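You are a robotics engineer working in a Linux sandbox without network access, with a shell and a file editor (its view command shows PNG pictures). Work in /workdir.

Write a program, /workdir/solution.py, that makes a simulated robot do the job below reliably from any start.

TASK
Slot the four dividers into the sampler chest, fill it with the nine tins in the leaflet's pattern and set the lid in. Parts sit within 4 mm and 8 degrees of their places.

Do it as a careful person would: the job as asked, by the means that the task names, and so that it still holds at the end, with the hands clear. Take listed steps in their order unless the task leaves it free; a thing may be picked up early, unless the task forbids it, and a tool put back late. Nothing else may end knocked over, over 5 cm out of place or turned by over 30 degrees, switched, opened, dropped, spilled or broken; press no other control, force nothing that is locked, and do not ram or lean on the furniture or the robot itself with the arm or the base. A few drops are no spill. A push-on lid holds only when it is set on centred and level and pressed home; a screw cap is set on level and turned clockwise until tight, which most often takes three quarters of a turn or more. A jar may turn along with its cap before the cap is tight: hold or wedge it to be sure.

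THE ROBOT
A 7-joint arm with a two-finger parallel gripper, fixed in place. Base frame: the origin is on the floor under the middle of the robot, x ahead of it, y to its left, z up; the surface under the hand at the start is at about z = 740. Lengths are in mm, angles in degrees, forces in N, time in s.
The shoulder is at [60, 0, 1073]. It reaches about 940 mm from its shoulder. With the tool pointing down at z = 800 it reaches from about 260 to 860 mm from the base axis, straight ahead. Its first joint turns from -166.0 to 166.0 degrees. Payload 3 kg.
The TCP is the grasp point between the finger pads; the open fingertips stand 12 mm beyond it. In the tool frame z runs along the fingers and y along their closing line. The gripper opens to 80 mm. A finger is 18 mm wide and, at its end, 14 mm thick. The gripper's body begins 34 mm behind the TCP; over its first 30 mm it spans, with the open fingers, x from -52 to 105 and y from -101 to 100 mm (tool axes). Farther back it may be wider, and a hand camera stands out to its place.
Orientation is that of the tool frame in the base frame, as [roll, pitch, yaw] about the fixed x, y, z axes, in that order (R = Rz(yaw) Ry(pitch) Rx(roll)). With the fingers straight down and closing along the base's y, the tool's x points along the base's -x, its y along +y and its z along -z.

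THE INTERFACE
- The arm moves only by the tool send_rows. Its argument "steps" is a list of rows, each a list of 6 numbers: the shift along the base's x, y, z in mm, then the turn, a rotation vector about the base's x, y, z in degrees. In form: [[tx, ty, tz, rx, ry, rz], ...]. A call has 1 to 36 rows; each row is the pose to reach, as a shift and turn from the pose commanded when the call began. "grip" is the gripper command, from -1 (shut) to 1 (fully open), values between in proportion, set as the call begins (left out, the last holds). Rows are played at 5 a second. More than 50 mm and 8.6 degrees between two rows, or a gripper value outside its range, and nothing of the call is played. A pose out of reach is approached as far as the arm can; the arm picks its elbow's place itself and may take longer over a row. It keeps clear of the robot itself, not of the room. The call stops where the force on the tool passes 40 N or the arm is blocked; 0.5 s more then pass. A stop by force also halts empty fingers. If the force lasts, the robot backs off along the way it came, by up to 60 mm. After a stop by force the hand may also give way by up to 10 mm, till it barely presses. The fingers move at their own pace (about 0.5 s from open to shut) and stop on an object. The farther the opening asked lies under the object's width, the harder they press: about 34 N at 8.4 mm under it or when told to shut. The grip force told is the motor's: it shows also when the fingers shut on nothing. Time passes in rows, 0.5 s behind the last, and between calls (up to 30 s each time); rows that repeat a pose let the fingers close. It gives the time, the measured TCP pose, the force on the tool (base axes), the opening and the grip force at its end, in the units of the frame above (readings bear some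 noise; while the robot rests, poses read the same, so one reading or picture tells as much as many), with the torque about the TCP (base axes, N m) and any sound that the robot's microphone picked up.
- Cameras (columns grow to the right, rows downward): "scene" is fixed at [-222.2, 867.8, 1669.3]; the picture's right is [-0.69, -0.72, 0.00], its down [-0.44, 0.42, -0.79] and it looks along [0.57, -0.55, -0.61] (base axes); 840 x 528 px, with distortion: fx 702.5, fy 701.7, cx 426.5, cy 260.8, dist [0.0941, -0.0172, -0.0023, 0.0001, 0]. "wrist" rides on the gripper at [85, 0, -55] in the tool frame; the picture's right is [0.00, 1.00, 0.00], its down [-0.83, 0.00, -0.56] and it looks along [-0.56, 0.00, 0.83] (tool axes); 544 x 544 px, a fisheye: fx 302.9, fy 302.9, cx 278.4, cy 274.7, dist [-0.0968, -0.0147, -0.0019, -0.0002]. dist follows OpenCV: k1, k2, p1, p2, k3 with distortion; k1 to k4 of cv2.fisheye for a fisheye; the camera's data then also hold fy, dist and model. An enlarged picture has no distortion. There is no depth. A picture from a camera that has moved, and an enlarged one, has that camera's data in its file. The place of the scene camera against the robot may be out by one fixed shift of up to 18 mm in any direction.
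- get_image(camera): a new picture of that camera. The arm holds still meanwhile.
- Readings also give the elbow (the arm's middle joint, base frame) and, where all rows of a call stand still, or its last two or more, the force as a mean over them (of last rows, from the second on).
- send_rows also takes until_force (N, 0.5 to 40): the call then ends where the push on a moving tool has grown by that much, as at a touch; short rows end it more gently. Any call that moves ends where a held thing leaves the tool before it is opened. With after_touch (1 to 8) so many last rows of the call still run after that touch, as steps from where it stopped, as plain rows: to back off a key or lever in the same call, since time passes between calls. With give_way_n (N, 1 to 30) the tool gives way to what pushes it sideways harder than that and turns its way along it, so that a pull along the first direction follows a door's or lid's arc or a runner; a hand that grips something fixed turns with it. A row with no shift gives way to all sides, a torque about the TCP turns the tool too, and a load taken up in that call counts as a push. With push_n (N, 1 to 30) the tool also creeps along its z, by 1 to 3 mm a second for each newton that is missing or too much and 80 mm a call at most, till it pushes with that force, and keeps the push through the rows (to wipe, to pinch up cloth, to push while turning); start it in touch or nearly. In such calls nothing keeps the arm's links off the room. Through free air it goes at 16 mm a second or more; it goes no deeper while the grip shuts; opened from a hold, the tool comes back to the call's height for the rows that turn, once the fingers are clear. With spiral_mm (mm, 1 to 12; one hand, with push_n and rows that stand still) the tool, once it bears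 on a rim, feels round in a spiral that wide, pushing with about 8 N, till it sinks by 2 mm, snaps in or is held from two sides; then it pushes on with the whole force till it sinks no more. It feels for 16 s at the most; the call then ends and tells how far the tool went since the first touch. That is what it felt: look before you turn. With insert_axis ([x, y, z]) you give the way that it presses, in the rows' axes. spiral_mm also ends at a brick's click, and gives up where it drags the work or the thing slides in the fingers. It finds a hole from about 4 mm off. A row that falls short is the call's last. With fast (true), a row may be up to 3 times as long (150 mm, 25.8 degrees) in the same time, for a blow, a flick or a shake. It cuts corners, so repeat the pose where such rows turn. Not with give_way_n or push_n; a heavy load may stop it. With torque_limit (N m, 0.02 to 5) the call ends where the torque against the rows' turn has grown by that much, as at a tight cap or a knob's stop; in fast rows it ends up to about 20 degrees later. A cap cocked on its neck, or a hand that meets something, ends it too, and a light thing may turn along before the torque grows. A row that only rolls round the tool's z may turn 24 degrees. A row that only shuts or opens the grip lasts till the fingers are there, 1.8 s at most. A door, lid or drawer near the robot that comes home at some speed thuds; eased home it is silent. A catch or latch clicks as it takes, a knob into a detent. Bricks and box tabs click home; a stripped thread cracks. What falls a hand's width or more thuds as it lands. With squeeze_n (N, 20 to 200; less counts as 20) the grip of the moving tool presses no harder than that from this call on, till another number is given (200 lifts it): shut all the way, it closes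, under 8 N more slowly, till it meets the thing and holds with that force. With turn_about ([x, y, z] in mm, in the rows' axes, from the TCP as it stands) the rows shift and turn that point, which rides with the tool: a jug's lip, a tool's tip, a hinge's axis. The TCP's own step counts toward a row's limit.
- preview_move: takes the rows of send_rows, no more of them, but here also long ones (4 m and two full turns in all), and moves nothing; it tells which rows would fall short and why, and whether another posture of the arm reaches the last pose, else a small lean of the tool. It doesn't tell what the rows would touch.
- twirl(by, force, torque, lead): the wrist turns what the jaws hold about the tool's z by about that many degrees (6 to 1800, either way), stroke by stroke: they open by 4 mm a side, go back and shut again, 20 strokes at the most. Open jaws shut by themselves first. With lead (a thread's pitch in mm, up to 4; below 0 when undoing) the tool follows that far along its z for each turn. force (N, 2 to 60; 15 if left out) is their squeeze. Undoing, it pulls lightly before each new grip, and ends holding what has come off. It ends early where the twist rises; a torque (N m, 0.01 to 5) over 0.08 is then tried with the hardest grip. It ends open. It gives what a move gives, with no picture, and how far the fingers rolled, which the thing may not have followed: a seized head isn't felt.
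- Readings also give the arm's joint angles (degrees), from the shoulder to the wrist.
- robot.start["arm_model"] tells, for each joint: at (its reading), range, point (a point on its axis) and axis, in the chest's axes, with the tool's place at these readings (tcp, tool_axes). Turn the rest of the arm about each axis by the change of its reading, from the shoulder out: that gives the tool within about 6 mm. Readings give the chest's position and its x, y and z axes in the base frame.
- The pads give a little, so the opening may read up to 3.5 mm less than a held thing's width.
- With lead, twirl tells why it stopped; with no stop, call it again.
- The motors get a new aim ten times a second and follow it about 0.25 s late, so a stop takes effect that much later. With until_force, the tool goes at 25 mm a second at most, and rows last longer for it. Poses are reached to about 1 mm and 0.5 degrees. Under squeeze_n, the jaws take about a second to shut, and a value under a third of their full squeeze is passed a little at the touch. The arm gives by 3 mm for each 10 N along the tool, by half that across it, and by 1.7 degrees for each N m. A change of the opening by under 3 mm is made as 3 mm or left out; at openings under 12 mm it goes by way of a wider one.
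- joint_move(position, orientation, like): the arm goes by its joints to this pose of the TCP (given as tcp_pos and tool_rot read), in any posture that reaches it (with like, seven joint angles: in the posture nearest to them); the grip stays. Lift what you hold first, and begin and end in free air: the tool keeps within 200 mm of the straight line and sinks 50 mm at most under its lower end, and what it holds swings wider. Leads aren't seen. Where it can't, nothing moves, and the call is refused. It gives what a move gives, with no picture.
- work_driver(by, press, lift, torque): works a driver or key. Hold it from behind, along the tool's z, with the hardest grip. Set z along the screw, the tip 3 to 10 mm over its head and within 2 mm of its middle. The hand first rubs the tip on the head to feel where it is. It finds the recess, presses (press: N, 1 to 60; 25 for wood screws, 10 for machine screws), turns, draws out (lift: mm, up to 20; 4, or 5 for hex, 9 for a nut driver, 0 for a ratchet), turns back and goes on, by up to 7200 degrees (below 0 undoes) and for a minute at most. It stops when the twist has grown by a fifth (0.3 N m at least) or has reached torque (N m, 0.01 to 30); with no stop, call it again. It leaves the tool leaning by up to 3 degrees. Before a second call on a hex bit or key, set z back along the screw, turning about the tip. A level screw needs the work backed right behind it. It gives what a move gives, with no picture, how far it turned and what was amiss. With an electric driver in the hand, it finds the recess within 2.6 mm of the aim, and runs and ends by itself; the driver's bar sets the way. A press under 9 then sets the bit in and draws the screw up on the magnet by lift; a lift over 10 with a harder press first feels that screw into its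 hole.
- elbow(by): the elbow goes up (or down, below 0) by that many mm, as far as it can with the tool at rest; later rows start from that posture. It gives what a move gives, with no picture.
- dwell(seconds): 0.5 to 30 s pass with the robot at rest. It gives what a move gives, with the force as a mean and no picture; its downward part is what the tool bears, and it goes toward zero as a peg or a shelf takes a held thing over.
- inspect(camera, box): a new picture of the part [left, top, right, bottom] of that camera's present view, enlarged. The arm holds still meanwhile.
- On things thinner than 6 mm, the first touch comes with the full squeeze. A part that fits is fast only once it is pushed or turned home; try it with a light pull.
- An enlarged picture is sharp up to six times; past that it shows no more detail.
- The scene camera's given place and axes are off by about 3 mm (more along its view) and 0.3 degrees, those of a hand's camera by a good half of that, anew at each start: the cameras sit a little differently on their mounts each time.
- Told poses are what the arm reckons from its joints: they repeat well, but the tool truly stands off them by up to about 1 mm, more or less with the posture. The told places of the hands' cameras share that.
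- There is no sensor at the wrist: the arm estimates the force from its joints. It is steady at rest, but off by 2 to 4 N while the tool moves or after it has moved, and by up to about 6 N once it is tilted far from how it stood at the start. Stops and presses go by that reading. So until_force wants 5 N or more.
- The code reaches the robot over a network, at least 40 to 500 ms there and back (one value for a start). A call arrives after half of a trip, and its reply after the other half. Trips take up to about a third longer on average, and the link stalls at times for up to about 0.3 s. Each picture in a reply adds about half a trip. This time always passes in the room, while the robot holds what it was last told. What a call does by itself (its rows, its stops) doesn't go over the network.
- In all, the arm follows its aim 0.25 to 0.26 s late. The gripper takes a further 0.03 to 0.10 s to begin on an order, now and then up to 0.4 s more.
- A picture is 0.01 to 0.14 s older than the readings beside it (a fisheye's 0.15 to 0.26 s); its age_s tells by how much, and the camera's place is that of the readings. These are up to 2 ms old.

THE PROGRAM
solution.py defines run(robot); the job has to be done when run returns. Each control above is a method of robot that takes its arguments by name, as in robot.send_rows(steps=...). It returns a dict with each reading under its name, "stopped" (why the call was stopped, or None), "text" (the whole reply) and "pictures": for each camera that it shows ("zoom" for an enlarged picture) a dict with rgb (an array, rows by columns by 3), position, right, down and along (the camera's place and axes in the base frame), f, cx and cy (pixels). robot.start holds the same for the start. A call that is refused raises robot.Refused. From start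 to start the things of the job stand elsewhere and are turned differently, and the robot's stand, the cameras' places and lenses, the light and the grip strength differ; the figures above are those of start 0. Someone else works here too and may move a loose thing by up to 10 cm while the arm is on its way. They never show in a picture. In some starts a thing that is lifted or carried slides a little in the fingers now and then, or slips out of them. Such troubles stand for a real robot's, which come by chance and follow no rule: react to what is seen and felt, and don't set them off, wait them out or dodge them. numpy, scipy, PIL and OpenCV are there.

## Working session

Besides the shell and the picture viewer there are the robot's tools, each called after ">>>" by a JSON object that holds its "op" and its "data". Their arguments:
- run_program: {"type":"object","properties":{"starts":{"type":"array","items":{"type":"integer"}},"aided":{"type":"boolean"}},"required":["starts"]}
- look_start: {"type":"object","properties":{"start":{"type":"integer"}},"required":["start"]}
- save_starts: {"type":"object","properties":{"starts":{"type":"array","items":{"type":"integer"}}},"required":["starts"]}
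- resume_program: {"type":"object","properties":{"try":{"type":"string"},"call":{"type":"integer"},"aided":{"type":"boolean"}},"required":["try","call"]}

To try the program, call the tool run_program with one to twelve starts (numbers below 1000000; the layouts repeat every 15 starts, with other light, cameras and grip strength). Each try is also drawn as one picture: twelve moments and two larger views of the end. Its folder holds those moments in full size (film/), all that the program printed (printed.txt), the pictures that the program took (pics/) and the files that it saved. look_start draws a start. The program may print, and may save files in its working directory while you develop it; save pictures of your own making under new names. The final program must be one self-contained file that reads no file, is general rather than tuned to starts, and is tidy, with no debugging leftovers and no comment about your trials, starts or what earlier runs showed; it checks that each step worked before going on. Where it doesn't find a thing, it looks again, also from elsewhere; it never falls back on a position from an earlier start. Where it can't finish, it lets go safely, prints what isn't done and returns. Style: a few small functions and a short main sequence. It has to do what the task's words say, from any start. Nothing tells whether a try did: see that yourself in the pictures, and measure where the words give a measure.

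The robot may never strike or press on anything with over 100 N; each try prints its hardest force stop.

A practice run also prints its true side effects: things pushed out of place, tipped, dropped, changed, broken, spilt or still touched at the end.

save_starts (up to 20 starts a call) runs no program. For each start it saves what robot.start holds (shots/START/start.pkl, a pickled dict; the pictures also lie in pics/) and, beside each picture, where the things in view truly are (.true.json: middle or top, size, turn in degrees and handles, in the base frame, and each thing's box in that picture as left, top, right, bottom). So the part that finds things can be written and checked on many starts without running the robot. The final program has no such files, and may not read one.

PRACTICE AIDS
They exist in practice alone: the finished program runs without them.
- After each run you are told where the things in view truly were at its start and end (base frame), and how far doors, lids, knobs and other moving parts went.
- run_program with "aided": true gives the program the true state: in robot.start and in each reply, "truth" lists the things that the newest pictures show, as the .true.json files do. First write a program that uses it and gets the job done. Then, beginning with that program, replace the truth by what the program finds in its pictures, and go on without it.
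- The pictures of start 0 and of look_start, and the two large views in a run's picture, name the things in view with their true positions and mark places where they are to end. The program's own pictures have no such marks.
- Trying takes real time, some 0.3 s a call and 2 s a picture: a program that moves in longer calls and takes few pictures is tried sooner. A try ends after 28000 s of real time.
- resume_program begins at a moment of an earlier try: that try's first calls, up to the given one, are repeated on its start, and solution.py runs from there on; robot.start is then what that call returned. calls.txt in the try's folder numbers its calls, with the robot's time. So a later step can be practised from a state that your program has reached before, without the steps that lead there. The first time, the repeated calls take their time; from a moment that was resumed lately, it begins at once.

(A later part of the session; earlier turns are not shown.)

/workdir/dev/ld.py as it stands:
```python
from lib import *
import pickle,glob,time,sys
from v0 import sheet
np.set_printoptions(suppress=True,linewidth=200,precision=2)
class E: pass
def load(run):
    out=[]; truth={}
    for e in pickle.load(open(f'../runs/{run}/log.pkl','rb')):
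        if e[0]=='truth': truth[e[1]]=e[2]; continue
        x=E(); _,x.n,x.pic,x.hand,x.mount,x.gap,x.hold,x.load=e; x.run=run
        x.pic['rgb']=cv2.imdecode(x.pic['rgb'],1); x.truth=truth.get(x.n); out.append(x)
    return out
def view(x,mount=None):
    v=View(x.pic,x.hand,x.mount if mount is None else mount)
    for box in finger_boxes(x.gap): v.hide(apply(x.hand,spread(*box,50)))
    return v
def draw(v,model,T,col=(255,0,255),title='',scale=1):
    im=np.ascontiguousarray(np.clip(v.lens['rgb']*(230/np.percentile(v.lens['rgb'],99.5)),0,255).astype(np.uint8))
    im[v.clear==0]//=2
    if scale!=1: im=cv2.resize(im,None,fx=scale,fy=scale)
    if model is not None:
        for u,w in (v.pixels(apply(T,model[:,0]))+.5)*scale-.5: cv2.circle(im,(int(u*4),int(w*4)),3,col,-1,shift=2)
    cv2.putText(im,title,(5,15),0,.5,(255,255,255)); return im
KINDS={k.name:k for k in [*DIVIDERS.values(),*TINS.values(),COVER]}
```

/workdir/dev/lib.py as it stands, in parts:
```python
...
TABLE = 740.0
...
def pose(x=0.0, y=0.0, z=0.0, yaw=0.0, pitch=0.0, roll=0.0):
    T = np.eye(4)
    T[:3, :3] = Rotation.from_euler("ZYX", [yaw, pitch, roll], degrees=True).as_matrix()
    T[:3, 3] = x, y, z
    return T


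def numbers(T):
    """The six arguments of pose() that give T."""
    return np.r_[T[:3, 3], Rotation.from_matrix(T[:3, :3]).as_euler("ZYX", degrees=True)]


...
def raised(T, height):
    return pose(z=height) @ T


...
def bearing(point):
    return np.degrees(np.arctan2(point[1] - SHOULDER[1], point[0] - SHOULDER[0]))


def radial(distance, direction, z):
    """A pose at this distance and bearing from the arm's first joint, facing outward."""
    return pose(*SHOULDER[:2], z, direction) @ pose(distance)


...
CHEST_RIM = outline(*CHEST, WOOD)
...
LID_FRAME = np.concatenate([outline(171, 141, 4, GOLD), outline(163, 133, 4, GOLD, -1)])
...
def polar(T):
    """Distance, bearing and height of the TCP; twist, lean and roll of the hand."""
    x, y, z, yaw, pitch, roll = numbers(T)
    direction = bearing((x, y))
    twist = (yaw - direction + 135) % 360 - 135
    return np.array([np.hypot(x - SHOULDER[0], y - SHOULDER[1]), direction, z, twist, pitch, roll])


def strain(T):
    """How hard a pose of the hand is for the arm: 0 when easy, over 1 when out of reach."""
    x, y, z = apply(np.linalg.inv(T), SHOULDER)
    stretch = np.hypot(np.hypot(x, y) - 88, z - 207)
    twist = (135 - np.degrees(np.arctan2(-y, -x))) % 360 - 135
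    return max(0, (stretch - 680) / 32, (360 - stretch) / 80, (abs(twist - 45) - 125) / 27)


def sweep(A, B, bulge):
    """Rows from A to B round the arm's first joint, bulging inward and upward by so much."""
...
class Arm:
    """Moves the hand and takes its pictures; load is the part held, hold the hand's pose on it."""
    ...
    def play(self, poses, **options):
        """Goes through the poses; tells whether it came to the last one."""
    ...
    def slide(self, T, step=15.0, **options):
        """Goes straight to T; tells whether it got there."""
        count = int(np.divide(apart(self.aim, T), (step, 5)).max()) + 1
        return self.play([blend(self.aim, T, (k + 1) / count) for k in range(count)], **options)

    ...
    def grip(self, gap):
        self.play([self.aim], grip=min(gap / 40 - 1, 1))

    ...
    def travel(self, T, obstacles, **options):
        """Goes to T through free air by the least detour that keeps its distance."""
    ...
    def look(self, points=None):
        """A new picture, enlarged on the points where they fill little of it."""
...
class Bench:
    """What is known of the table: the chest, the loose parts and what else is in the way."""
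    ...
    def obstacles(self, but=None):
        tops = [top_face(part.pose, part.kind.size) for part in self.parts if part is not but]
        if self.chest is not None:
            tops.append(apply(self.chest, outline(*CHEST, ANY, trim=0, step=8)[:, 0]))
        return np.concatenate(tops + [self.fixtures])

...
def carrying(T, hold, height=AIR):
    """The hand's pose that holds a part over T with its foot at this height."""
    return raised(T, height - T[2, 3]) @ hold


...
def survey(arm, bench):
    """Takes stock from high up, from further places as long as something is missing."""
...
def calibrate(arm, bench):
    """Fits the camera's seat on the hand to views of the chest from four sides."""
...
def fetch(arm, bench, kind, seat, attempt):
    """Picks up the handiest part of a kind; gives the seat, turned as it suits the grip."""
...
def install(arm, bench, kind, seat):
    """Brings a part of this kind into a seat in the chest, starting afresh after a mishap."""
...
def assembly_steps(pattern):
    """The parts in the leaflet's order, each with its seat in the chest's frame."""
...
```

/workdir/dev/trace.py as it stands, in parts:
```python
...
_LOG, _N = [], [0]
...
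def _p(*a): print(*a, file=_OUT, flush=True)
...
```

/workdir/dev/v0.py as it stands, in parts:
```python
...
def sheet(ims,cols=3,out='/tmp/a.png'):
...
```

```bash
cd /workdir/runs && sed -n 255,272p 008_start40/trace.txt | cut -c1-200; echo ...; sed -n 470,580p 008_start40/trace.txt | cut -c1-200; echo ==== 34;  sed -n 275,336p 008_start34/trace.txt | cut -c1-200
```

```text
  #126 t218.3 16rows {'until_force': 10} -> [498.4, 503.8, 816.1] [179.7, -0.4, -42.1] F [-0.1, -0.9, 1.5] gap 0.0 stopped in row 16: TOUCH 
  #127 t219.5 3rows {} -> [498.0, 502.8, 858.8] [179.7, -0.4, -42.2] F [2.7, -0.2, 0.6] gap 0.0  
    press_home = 1.10
install green tin [56.5 46.5  5.   0.   0.   0. ]
pick_up green tin[784.23 262.88 740.     0.     0.     0.  ] [ 0.  0. 50.  0.  0.  0.]
  #128 t224.2 20rows {'grip': 0.44999999999999996} -> [784.0, 262.0, 843.6] [180.0, 0.2, 179.9] F [3.1, -0.7, 0.5] gap 57.4  
  #129 inspect [173, 170, 387, 369]
    match = [781.68 263.33 740.     3.     0.     0.  ] 0.82
    fit = [781.49 263.48 740.     2.18   0.     0.  ] 0.86
    locate = [781.49 263.48 740.     2.18   0.     0.  ]
  #130 t225.3 1rows {} -> [781.6, 263.3, 832.7] [-180.0, 0.3, -178.1] F [0.9, -1.9, 0.5] gap 57.4  
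  #131 t227.7 9rows {'until_force': 10} -> [781.5, 263.3, 790.3] [-180.0, 0.3, -178.2] F [2.2, -0.2, 1.5] gap 57.4  
  #132 t228.8 1rows {'grip': -1.0} -> [781.3, 263.4, 790.1] [-180.0, 0.3, -178.1] F [2.2, -0.2, 1.7] gap 0.0  
  #133 t230.0 1rows {'grip': 0.44999999999999996} -> [781.3, 263.4, 790.1] [-180.0, 0.3, -178.1] F [2.2, -0.2, 1.5] gap 57.8  
  pick_up MISHAP the fingers shut to 0.0 mm on the green tin
  #134 t231.4 4rows {} -> [780.7, 263.5, 843.2] [-180.0, 0.2, -178.1] F [1.3, 0.0, -0.3] gap 57.8  
survey
  #135 t234.6 13rows {'grip': 1} -> [564.7, 122.7, 1149.8] [-179.9, -0.1, -151.3] F [0.2, -0.5, 1.5] gap 79.6  
...
pick_up red tin[498.37 277.37 740.    90.     0.     0.  ] [  0.   0.  50. -90.   0.   0.]
  #232 t392.0 12rows {'grip': 0.7} -> [498.3, 277.2, 843.4] [-179.9, 0.0, 179.9] F [0.5, -1.0, -0.3] gap 67.6  
  #233 inspect [162, 179, 395, 364]
    match = [498.43 276.81 740.    87.     0.     0.  ] 0.88
    fit = [498.2  276.95 740.    86.9    0.     0.  ] 0.81
    locate = [498.2  276.95 740.    86.9    0.     0.  ]
  #234 t393.1 1rows {} -> [498.1, 276.6, 831.9] [-179.9, 0.0, 176.9] F [0.6, -0.5, 1.9] gap 67.6  
  #235 t395.5 9rows {'until_force': 10} -> [498.2, 277.4, 789.4] [-179.9, 0.0, 176.9] F [0.6, 0.0, 1.2] gap 67.6  
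  #236 t397.0 1rows {'grip': -1.0} -> [498.1, 277.4, 789.5] [-179.9, 0.0, 176.9] F [0.6, 0.0, 1.1] gap 49.9  
  #237 t399.1 7rows {} -> [497.7, 276.3, 882.1] [-179.9, 0.0, 176.9] F [-0.7, 0.2, -1.3] gap 49.9  
    pick_up = True
lower_into [  0.  -46.5   5.   -0.    0.    0. ]
track_chest [429.31 565.18 794.5  137.51   0.    -0.1 ]
  #238 t401.7 20rows {} -> [495.3, 413.5, 892.1] [-180.0, -0.4, -106.7] F [1.1, -2.0, 0.3] gap 0.0 stopped in row 11: the held thing left the tool; the commanded pose is now the measured one [('heard'
  track_chest MISHAP the red tin left the fingers
  lower_into MISHAP the red tin left the fingers
survey
  #239 t404.9 13rows {'grip': 1} -> [565.0, 123.0, 1150.0] [-180.0, 0.4, -151.2] F [1.6, 0.9, 1.5] gap 80.0  
  #240 get_image 
  #241 t407.3 8rows {'grip': 1} -> [569.6, 352.8, 1150.0] [-179.8, 0.1, -145.6] F [1.9, -2.1, 0.0] gap 80.0  
  #242 get_image 
  #243 t409.9 9rows {'grip': 1} -> [345.3, 434.5, 1149.8] [-179.9, -0.1, -123.1] F [0.4, -2.3, 0.0] gap 80.0  
  #244 get_image 
  #245 t412.3 8rows {'grip': 1} -> [187.9, 586.0, 1149.8] [-180.0, -0.1, -117.5] F [2.0, -1.0, 1.7] gap 80.0  
  #246 get_image 
    match = [463.85 533.13 740.    48.68   0.     0.  ] 0.68
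    fit = [463.76 534.09 740.    47.67   0.     0.  ] 0.63
    fit = [627.73 696.97 740.   -44.99   0.     0.  ] 0.56
    match = [ 362.17  760.08  740.   -164.32    0.      0.  ] 0.56
    fit = [ 361.83  759.88  740.   -164.95    0.      0.  ] 0.28
    match = [502.49 369.69 740.    90.     0.     0.  ] 0.52
    match = [599.86 618.73 740.   120.     0.     0.  ] 0.35
    pattern ['yellow', 'red', 'green', 'red', 'yellow', 'red', 'green', 'red', 'yellow'] 
      lid[ 361.83  759.88  740.   -164.95    0.      0.  ] 
      red tin[502.49 369.69 740.    90.     0.     0.  ] 
      yellow tin[599.86 618.73 740.   120.     0.     0.  ]
pick_up red tin[502.49 369.69 740.    90.     0.     0.  ] [  0.   0.  50. -90.   0.   0.]
  #247 t419.2 15rows {'grip': 0.7} -> [502.7, 369.4, 844.0] [180.0, 0.2, -179.9] F [1.9, -0.6, 0.8] gap 68.0  
  #248 inspect [163, 177, 395, 363]
    match = [502.55 370.14 740.    99.     0.     0.  ] 0.89
    fit = [502.63 370.03 740.    99.13   0.     0.  ] 0.82
    locate = [502.63 370.03 740.    99.13   0.     0.  ]
    pick_up = False
pick_up red tin[502.63 370.03 740.    99.13   0.     0.  ] [  0.   0.  50. -90.   0.   0.]
  #249 t420.8 3rows {'grip': 0.7} -> [503.3, 370.8, 843.5] [180.0, 0.2, -171.0] F [2.5, 0.6, -1.1] gap 68.0  
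  #250 inspect [160, 177, 393, 363]
    match = [501.79 369.33 740.    99.13   0.     0.  ] 0.91
    fit = [501.86 369.39 740.    99.13   0.     0.  ] 0.82
    locate = [501.86 369.39 740.    99.13   0.     0.  ]
  #251 t421.8 1rows {} -> [501.6, 370.0, 832.2] [180.0, 0.2, -171.0] F [1.8, -1.4, 1.2] gap 68.0  
  #252 t424.2 9rows {'until_force': 10} -> [502.1, 369.5, 790.1] [179.8, -0.1, -170.7] F [1.3, 1.0, 1.7] gap 68.0  
  #253 t425.7 1rows {'grip': -1.0} -> [501.9, 369.4, 789.7] [179.8, -0.1, -170.7] F [0.3, 0.1, 1.8] gap 49.9  
  #254 t427.8 7rows {} -> [502.2, 369.0, 882.2] [179.8, -0.1, -170.8] F [0.7, -0.3, 0.0] gap 49.9  
    pick_up = True
lower_into [  0.  -46.5   5.   -0.    0.    0. ]
track_chest [429.35 565.43 794.7  137.84   0.1    0.2 ]
  #255 t432.3 19rows {} -> [464.0, 534.5, 900.0] [-179.8, -0.2, -42.2] F [1.8, -0.5, -0.8] gap 49.9  
  #256 get_image 
    fit = [ 465.55  533.09  740.   -131.81    0.      0.  ] 0.55
  #257 t433.7 3rows {} -> [431.2, 563.9, 881.2] [179.8, -0.3, -41.6] F [1.6, -1.7, 1.0] gap 49.9  
check_hold
  #258 inspect [158, 330, 398, 447]
    fit = [ 430.39  564.81  831.77 -131.77    0.      0.03] 0.91
    hold [  0.14   1.24  49.43 -89.83   0.27   0.2 ]
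  #259 t434.8 1rows {} -> [431.7, 562.9, 871.1] [179.8, -0.3, -41.6] F [1.6, -1.4, 1.6] gap 49.9  
  #260 t437.8 15rows {'until_force': 10} -> [432.0, 563.7, 846.3] [179.8, -0.3, -41.6] F [2.1, -0.8, 1.2] gap 49.9 stopped in row 12: TOUCH 
  #261 t439.1 3rows {} -> [431.7, 562.9, 880.6] [179.7, -0.3, -41.6] F [1.6, -1.5, -1.6] gap 49.9  
track_chest [431.72 563.16 794.43 138.36   0.27   0.2 ]
  #262 t440.4 3rows {} -> [465.7, 533.2, 900.0] [179.8, -0.3, -41.6] F [1.0, 1.6, 0.3] gap 49.9  
  #263 get_image 
    fit = [ 466.3   532.46  740.   -132.32    0.      0.  ] 0.70
  #264 t441.8 3rows {} -> [432.1, 563.0, 880.8] [179.8, -0.3, -41.6] F [1.1, 0.6, 0.6] gap 49.9  
check_hold
  #265 inspect [159, 334, 397, 448]
    fit = [ 432.01  563.1   831.35 -131.76    0.      0.85] 0.93
    hold [  0.01   0.87  49.44 -89.84  -0.55   0.2 ]
  #266 t442.9 1rows {} -> [431.6, 563.2, 871.6] [180.0, 0.6, -41.9] F [2.1, -2.3, 0.4] gap 49.9  
  #267 t445.5 15rows {'until_force': 10} -> [432.4, 562.6, 846.5] [179.9, 0.6, -41.9] F [1.4, -1.1, 1.7] gap 49.9 stopped in row 10: TOUCH 
  #268 t446.8 3rows {} -> [432.0, 562.7, 881.5] [179.9, 0.6, -41.9] F [1.8, -1.0, -0.9] gap 49.9  
track_chest [432.04 563.33 794.44 138.1   -0.55   0.2 ]
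  #269 t448.0 3rows {} -> [465.9, 533.0, 900.0] [179.6, 0.5, -41.9] F [0.5, 0.6, 1.4] gap 49.9  
  #270 get_image 
    fit = [ 466.31  532.09  740.   -132.34    0.      0.  ] 0.77
  #271 t449.4 3rows {} -> [431.4, 563.6, 881.3] [179.6, 0.5, -41.9] F [1.1, 0.1, -0.9] gap 49.9  
check_hold
  #272 inspect [159, 334, 398, 447]
    fit = [ 430.58  564.    831.78 -132.06   -0.2     0.09] 0.92
    hold [ -0.09   0.96  49.52 -89.84  -0.59   0.2 ]
  #273 t450.5 1rows {} -> [432.3, 563.6, 871.5] [179.6, 0.5, -41.9] F [1.8, -0.1, 1.7] gap 49.9  
  #274 t453.4 15rows {'until_force': 10} -> [432.2, 564.1, 846.7] [179.6, 0.5, -41.9] F [-0.2, -0.7, 2.8] gap 49.9 stopped in row 11: TOUCH 
  #275 t454.6 3rows {} -> [432.1, 563.5, 881.2] [179.5, 0.5, -41.9] F [2.5, -1.8, -0.7] gap 49.9  
track_chest [432.44 563.09 794.52 137.96  -0.59   0.2 ]
  #276 t455.8 3rows {} -> [465.9, 531.9, 899.6] [-180.0, 0.6, -42.4] F [1.0, -1.2, 0.1] gap 49.9  
  #277 get_image 
    fit = [ 466.59  532.    740.   -132.35    0.      0.  ] 0.76
  #278 t457.2 3rows {} -> [433.0, 562.6, 881.3] [-180.0, 0.7, -42.4] F [2.8, -2.7, 1.5] gap 49.9  
check_hold
  #279 inspect [159, 334, 398, 447]
    fit = [ 431.79  563.75  831.57 -132.57    0.2    -0.06] 0.92
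    hold [ -0.14   1.62  49.73 -89.84  -0.64   0.2 ]
  #280 t458.4 1rows {} -> [433.3, 562.1, 871.1] [-180.0, 0.7, -42.4] F [-0.9, -1.8, 1.7] gap 49.9  
  #281 t461.3 15rows {'until_force': 10} -> [433.3, 562.5, 846.4] [-180.0, 0.4, -42.4] F [-0.3, -2.0, 2.7] gap 49.9 stopped in row 11: TOUCH 
  #282 t462.5 3rows {} -> [433.0, 562.0, 881.6] [179.9, 0.4, -42.4] F [0.4, -0.1, -0.1] gap 49.9  
  lower_into MISHAP the red tin catches on its way in
set_down [501.86 369.39 740.    99.13   0.     0.  ]
  #283 t466.9 19rows {} -> [500.7, 368.9, 882.1] [179.9, 0.7, -170.4] F [0.8, 1.8, 1.5] gap 49.9  
  #284 t472.3 24rows {'until_force': 10} -> [501.2, 369.0, 789.6] [179.7, 0.9, -170.6] F [0.3, -1.7, 6.6] gap 49.9  
  #285 t473.7 1rows {'grip': 0.5225} -> [501.3, 369.0, 789.6] [179.7, 0.8, -170.6] F [1.6, -1.2, 2.0] gap 61.0  
  #286 t475.1 4rows {} -> [500.2, 368.7, 842.7] [179.7, 0.8, -170.6] F [1.6, 0.4, -0.5] gap 61.0  
  install MISHAP the red tin could not be put in
  #287 t476.4 3rows {} -> [500.0, 368.4, 882.4] [179.7, 0.8, -170.6] F [3.0, -1.2, 0.7] gap 61.0  
==== 34
    fit = [686.26 163.78 740.    17.83   0.     0.  ] 0.76
    locate = [686.26 163.78 740.    17.83   0.     0.  ]
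    pick_up = False
pick_up red tin[686.26 163.78 740.    17.83   0.     0.  ] [ 0.  0. 50.  0.  0.  0.]
  #138 t285.7 3rows {'grip': 0.44999999999999996} -> [686.6, 164.0, 844.4] [-179.9, 0.0, -162.4] F [-1.1, 0.6, 1.1] gap 58.0  
  #139 inspect [171, 168, 384, 367]
    match = [686.23 163.71 740.    20.83   0.     0.  ] 0.91
    fit = [686.34 163.64 740.    19.11   0.     0.  ] 0.76
    locate = [686.34 163.64 740.    19.11   0.     0.  ]
  #140 t287.7 1rows {} -> [686.5, 163.9, 832.1] [-179.9, 0.0, -161.3] F [-2.0, 0.2, 0.3] gap 58.0  
  #141 t290.4 9rows {'until_force': 10} -> [686.2, 164.1, 789.9] [-179.9, 0.0, -160.8] F [-0.8, 2.4, 1.1] gap 58.0  
  #142 t291.9 1rows {'grip': -1.0} -> [686.2, 163.9, 790.0] [-179.9, 0.0, -160.8] F [-0.8, 2.4, 1.1] gap 0.0  
  #143 t293.4 1rows {'grip': 0.44999999999999996} -> [686.2, 164.0, 790.0] [-179.9, 0.0, -160.8] F [-0.8, 2.4, 1.1] gap 58.0  
  pick_up MISHAP the fingers shut to 0.0 mm on the red tin
  #144 t295.1 4rows {} -> [686.1, 163.7, 844.6] [-179.9, 0.0, -160.8] F [-1.3, 0.7, 0.3] gap 58.0  
survey
  #145 t298.4 11rows {'grip': 1} -> [546.7, 183.3, 1150.3] [179.8, 0.3, -144.7] F [-0.8, 0.3, -0.5] gap 80.0  
  #146 get_image 
  #147 t301.7 8rows {'grip': 1} -> [523.5, 412.7, 1149.6] [-180.0, -0.1, -138.2] F [-0.9, 0.3, 0.3] gap 80.0  
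  #148 get_image 
  #149 t305.1 9rows {'grip': 1} -> [290.7, 465.5, 1149.9] [180.0, 0.1, -116.6] F [-1.6, 2.9, 0.4] gap 80.0  
  #150 get_image 
  #151 t308.3 8rows {'grip': 1} -> [115.6, 597.3, 1150.3] [180.0, 0.0, -110.3] F [-2.9, 1.5, 0.6] gap 80.0  
  #152 get_image 
    match = [388.91 503.2  740.   139.67   0.     0.  ] 0.74
    fit = [389.24 502.34 740.   140.61   0.     0.  ] 0.68
    fit = [532.43 713.94 740.   -43.77   0.     0.  ] 0.62
    match = [270.65 756.   740.    82.67   0.     0.  ] 0.60
    fit = [270.09 755.33 740.    82.38   0.     0.  ] 0.42
    match = [730.56 103.05 740.    18.     0.     0.  ] 0.54
    match = [534.62 404.44 740.   168.     0.     0.  ] 0.54
    match = [330.65 363.18 740.   120.     0.     0.  ] 0.42
    match = [229.53 452.56 740.   120.     0.     0.  ] 0.20
    match = [586.74 469.73 740.     0.     0.     0.  ] 0.43
    match = [480.02 664.02 740.   162.     0.     0.  ] 0.41
    pattern ['yellow', 'red', 'green', 'red', 'yellow', 'red', 'green', 'red', 'yellow'] 
      lid[270.09 755.33 740.    82.38   0.     0.  ] 
      red tin[534.62 404.44 740.   168.     0.     0.  ] 
      red tin[730.56 103.05 740.    18.     0.     0.  ] 
      red tin[330.65 363.18 740.   120.     0.     0.  ] 
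      green tin[229.53 452.56 740.   120.     0.     0.  ] 
      yellow tin[586.74 469.73 740.     0.     0.     0.  ] 
      yellow tin[480.02 664.02 740.   162.     0.     0.  ]
pick_up red tin[730.56 103.05 740.    18.     0.     0.  ] [ 0.  0. 50.  0.  0.  0.]
  #153 t318.5 28rows {'grip': 0.44999999999999996} -> [730.6, 102.8, 843.7] [-180.0, -0.2, -161.9] F [-0.3, 0.2, 1.0] gap 58.0  
  #154 inspect [172, 170, 385, 369]
    match = [730.37 103.46 740.    15.     0.     0.  ] 0.91
    fit = [730.21 103.33 740.    15.47   0.     0.  ] 0.77
    locate = [730.21 103.33 740.    15.47   0.     0.  ]
  #155 t320.4 1rows {} -> [730.5, 103.9, 832.6] [-179.9, -0.2, -164.4] F [-0.7, 0.4, -0.2] gap 58.0  
  #156 t323.2 9rows {'until_force': 10} -> [730.2, 103.1, 790.2] [-179.9, -0.3, -164.3] F [-1.4, 0.2, 0.8] gap 58.0  
  #157 t325.0 1rows {'grip': -1.0} -> [730.2, 102.9, 790.4] [179.7, -0.1, -164.8] F [1.3, 1.4, 0.7] gap 40.0  
  #158 t327.3 7rows {} -> [730.4, 102.9, 883.0] [179.7, -0.1, -164.8] F [0.6, 1.7, 0.5] gap 40.0  
    pick_up = True
lower_into [-56.5   0.    5.  180.    0.    0. ]
track_chest [345.93 538.43 795.4  140.34   0.1    0.3 ]
  #159 t329.0 18rows {} -> [677.7, 229.9, 886.3] [-179.8, 0.0, -134.5] F [-0.2, 3.1, 1.3] gap 0.0 stopped in row 5: the held thing left the tool; the commanded pose is now the measured one 
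  track_chest MISHAP the red tin left the fingers
  lower_into MISHAP the red tin left the fingers
  install MISHAP the red tin could not be put in
  #160 t330.5 3rows {} -> [678.1, 230.2, 926.7] [-179.8, 0.0, -134.6] F [-0.6, -0.1, 1.5] gap 0.0  
```

```bash
cd /workdir/runs && sed -n 435,470p 008_start31/trace.txt | cut -c1-200; for s in 30 31 33 34 36 40; do echo $s; grep -A1 "^check_hold" 008_start$s/trace.txt >/dev/null; grep -A2 "^check_hold" 008_start$s/trace.txt | grep fit | awk '{printf "%s ", $NF}'; echo; done
```

```text
  #221 inspect [139, 87, 424, 286]
    match = [758.63 497.34 740.   129.     0.     0.  ] 0.62
    fit = [758.76 497.19 740.   128.39   0.     0.  ] 0.64
    locate = [758.76 497.19 740.   128.39   0.     0.  ]
    pick_up = False
pick_up red tin[758.76 497.19 740.   128.39   0.     0.  ] [  0.   0.  50. -90. -38.   0.]
  #222 t483.8 3rows {'grip': 0.7} -> [758.1, 497.5, 869.9] [179.9, 38.0, -141.7] F [-0.7, -2.7, -2.8] gap 68.0  
  #223 inspect [133, 50, 418, 243]
    match = [758.45 496.87 740.   128.39   0.     0.  ] 0.60
    fit = [758.53 497.04 740.   128.06   0.     0.  ] 0.61
    locate = [758.53 497.04 740.   128.06   0.     0.  ]
  #224 t485.8 1rows {} -> [757.8, 497.7, 857.9] [179.9, 38.0, -142.2] F [-1.3, -1.7, -1.6] gap 68.0  
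  #225 t489.6 14rows {'until_force': 10} -> [757.8, 497.5, 790.0] [179.9, 38.0, -142.2] F [0.5, -2.6, -2.3] gap 68.0  
  #226 t491.6 1rows {'grip': -1.0} -> [757.8, 497.5, 790.2] [180.0, 38.0, -142.2] F [0.3, -2.6, -2.3] gap 50.0  
  #227 t493.9 7rows {} -> [757.8, 497.5, 881.4] [-180.0, 37.9, -142.1] F [0.1, -1.2, -3.8] gap 50.0  
    pick_up = True
lower_into [  0.  -46.5   5.  180.    0.    0. ]
track_chest [558.32 575.75 795.2  120.58 -38.     0.  ]
  #228 t497.5 13rows {} -> [534.9, 616.8, 900.5] [-180.0, 38.1, -59.4] F [0.2, 1.0, -0.8] gap 50.0  
  #229 get_image 
    fit = [535.06 615.55 740.    31.08   0.     0.  ] 0.50
    match = [514.19 646.5  740.    30.84   0.     0.  ] 0.33
  #230 t499.9 3rows {} -> [514.4, 646.6, 899.8] [-179.9, 38.1, -59.4] F [-0.9, 0.1, -0.7] gap 50.0  
  #231 get_image 
    fit = [515.56 647.73 740.    31.04   0.     0.  ] 0.32
    match = [532.85 616.38 740.    30.84   0.     0.  ] 0.33
  #232 t502.2 2rows {} -> [532.9, 616.8, 899.7] [-179.9, 37.9, -59.3] F [-0.3, -0.3, -1.1] gap 50.0  
  #233 get_image 
    fit = [534.32 616.53 740.    31.05   0.     0.  ] 0.37
    match = [514.59 648.09 740.    30.84   0.     0.  ] 0.34
  track_chest MISHAP the chest is not where it stood
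  lower_into MISHAP the chest is not where it stood
set_down [758.53 497.04 740.   128.06   0.     0.  ]
  #234 t506.5 13rows {} -> [758.0, 497.3, 882.7] [179.7, 38.0, -142.2] F [-0.7, -1.0, -3.6] gap 50.0  
  #235 t512.3 24rows {'until_force': 10} -> [757.5, 497.8, 790.2] [179.8, 38.1, -142.0] F [-1.7, -1.5, 0.1] gap 50.0  
  #236 t513.6 1rows {'grip': 0.5249999999999999} -> [757.9, 497.8, 788.1] [179.9, 38.0, -142.1] F [-1.2, -2.6, -3.4] gap 61.0  
30
0.59 0.60 0.58 0.58 0.97 1.00 1.00 0.89 1.00 0.91 0.90 1.00 0.73 0.64 
31
0.59 0.68 0.15 0.09 0.71 0.85 1.00 1.00 0.95 0.29 1.00 
33
0.79 0.20 0.93 0.32 0.99 0.97 1.00 0.96 1.00 0.94 0.99 0.29 0.26 
34
0.54 0.23 1.00 0.07 0.93 0.98 1.00 
36
0.59 0.85 0.61 0.89 0.80 1.00 0.96 0.95 0.98 0.93 1.00 0.58 0.24 
40
0.43 0.68 1.00 1.00 0.86 0.72 0.82 1.00 0.91 0.96 0.89 0.96 0.91 0.93 0.92 0.92 
```

```bash
cd /workdir/dev && cat > t20.py <<'E'
from ld import *
ims=[]
for run,ns in (('008_start40',(256,276+1)),('008_start31',(229,233)),('008_start33',(264,275))):
    for x in load(run):
        if x.n in ns:
            v=view(x)
            t=[t for t in x.truth if t['name']==('chest lid' if x.n==275 else 'sampler chest')][0]
            T=pose(*t['centre'][:2],740,t['yaw'])
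            ims.append(draw(v,LID_FRAME if x.n==275 else CHEST_RIM,T,title=f'{run} {x.n}'))
sheet(ims,3)
E
python3 t20.py
```

```text
(no output)
```

View /tmp/a.png

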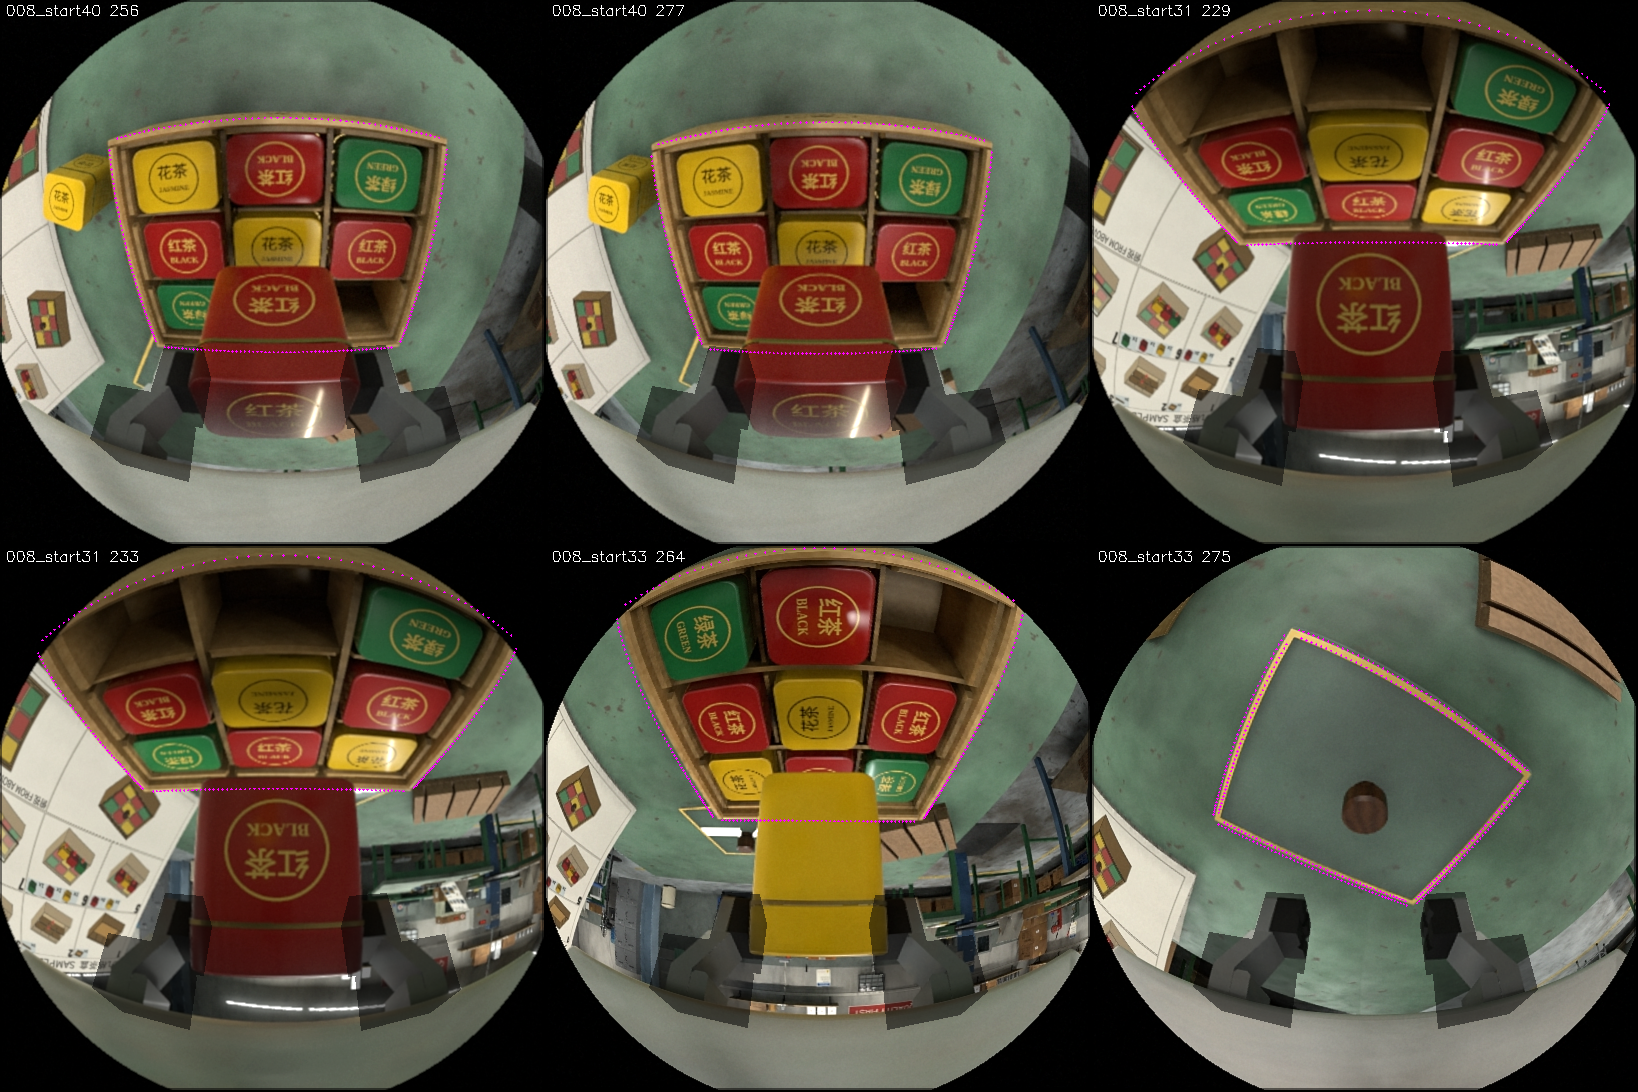

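```bash
cd /workdir && cp solution.py dev/keep_008.py && cat > dev/drop.py <<'E'


def look_round(arm, bench, point):
    views = []
    for twist in (-90, 0, 90, 180):
        hand = pose(point[0], point[1], TABLE + 220, bearing(point) + twist) @ pose(-40)
        while strain(hand) > 0.7 and polar(hand)[0] > 400:
            hand[:3, 3] -= radial(0, bearing(hand[:3, 3]), 0)[:3, 0] * 10
        arm.travel(hand, bench.obstacles(), grip=1)
        views.append(arm.look())
    return views


def drop(arm, bench, kind, seat, rng, share, tilt):
    seat = fetch(arm, bench, kind, seat, 0)
    part = arm.load
    try:
        way = sweep(arm.aim, carrying(bench.chest @ seat, arm.hold), (0, 0))
        way = [arm.aim] + way[:int(len(way) * share)]
        arm.play(way)
        arm.slide(raised(arm.aim, tilt * 0.8) @ pose(pitch=rng.uniform(-tilt, tilt), roll=rng.uniform(-tilt, tilt) * 0.6))
    except Mishap as m:
        print(m)
    last = arm.hand @ np.linalg.inv(arm.hold)
    arm.load = None
    arm.grip(80)
    _p('DROP', kind.name, _N[0], *numbers(last).round(1))
    _LOG.append(('drop', _N[0], kind.name, last, [(p.kind.name, p.pose) for p in bench.parts], bench.chest, bench.rack, [k.name for k in bench.placed], bench.fixtures))
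    arm.slide(raised(arm.aim, 30))
    look_round(arm, bench, last[:3, 3])


def run(robot):
    arm, bench = Arm(robot), Bench(robot)
    rng = np.random.default_rng(int(abs(robot.start["pictures"]["scene"]["position"][0]) * 10))
    try:
        survey(arm, bench)
        calibrate(arm, bench)
        steps = assembly_steps(bench.pattern)
        k = rng.integers(4)
        for kind, seat in steps[:k]:
            install(arm, bench, kind, seat)
        drop(arm, bench, *steps[k], rng, rng.uniform(0, 0.75), 8)
        drop(arm, bench, *steps[4 + rng.integers(9)], rng, rng.uniform(0, 0.6), 40)
        drop(arm, bench, *steps[13], rng, rng.uniform(0.1, 0.8), 8)
        drop(arm, bench, *steps[4 + rng.integers(9)], rng, rng.uniform(0.6, 1), 30)
    except Mishap as mishap:
        print(mishap)
E
cat dev/lib.py dev/drop.py dev/trace.py > solution.py && python3 -c "import ast;ast.parse(open('solution.py').read())" && sed -i "s/        if e\[0\]=='truth': truth\[e\[1\]\]=e\[2\]; continue/        if e[0]=='truth': truth[e[1]]=e[2]; continue\n        if e[0]!='view': continue/" dev/ld.py && echo ok
```

```text
ok
```

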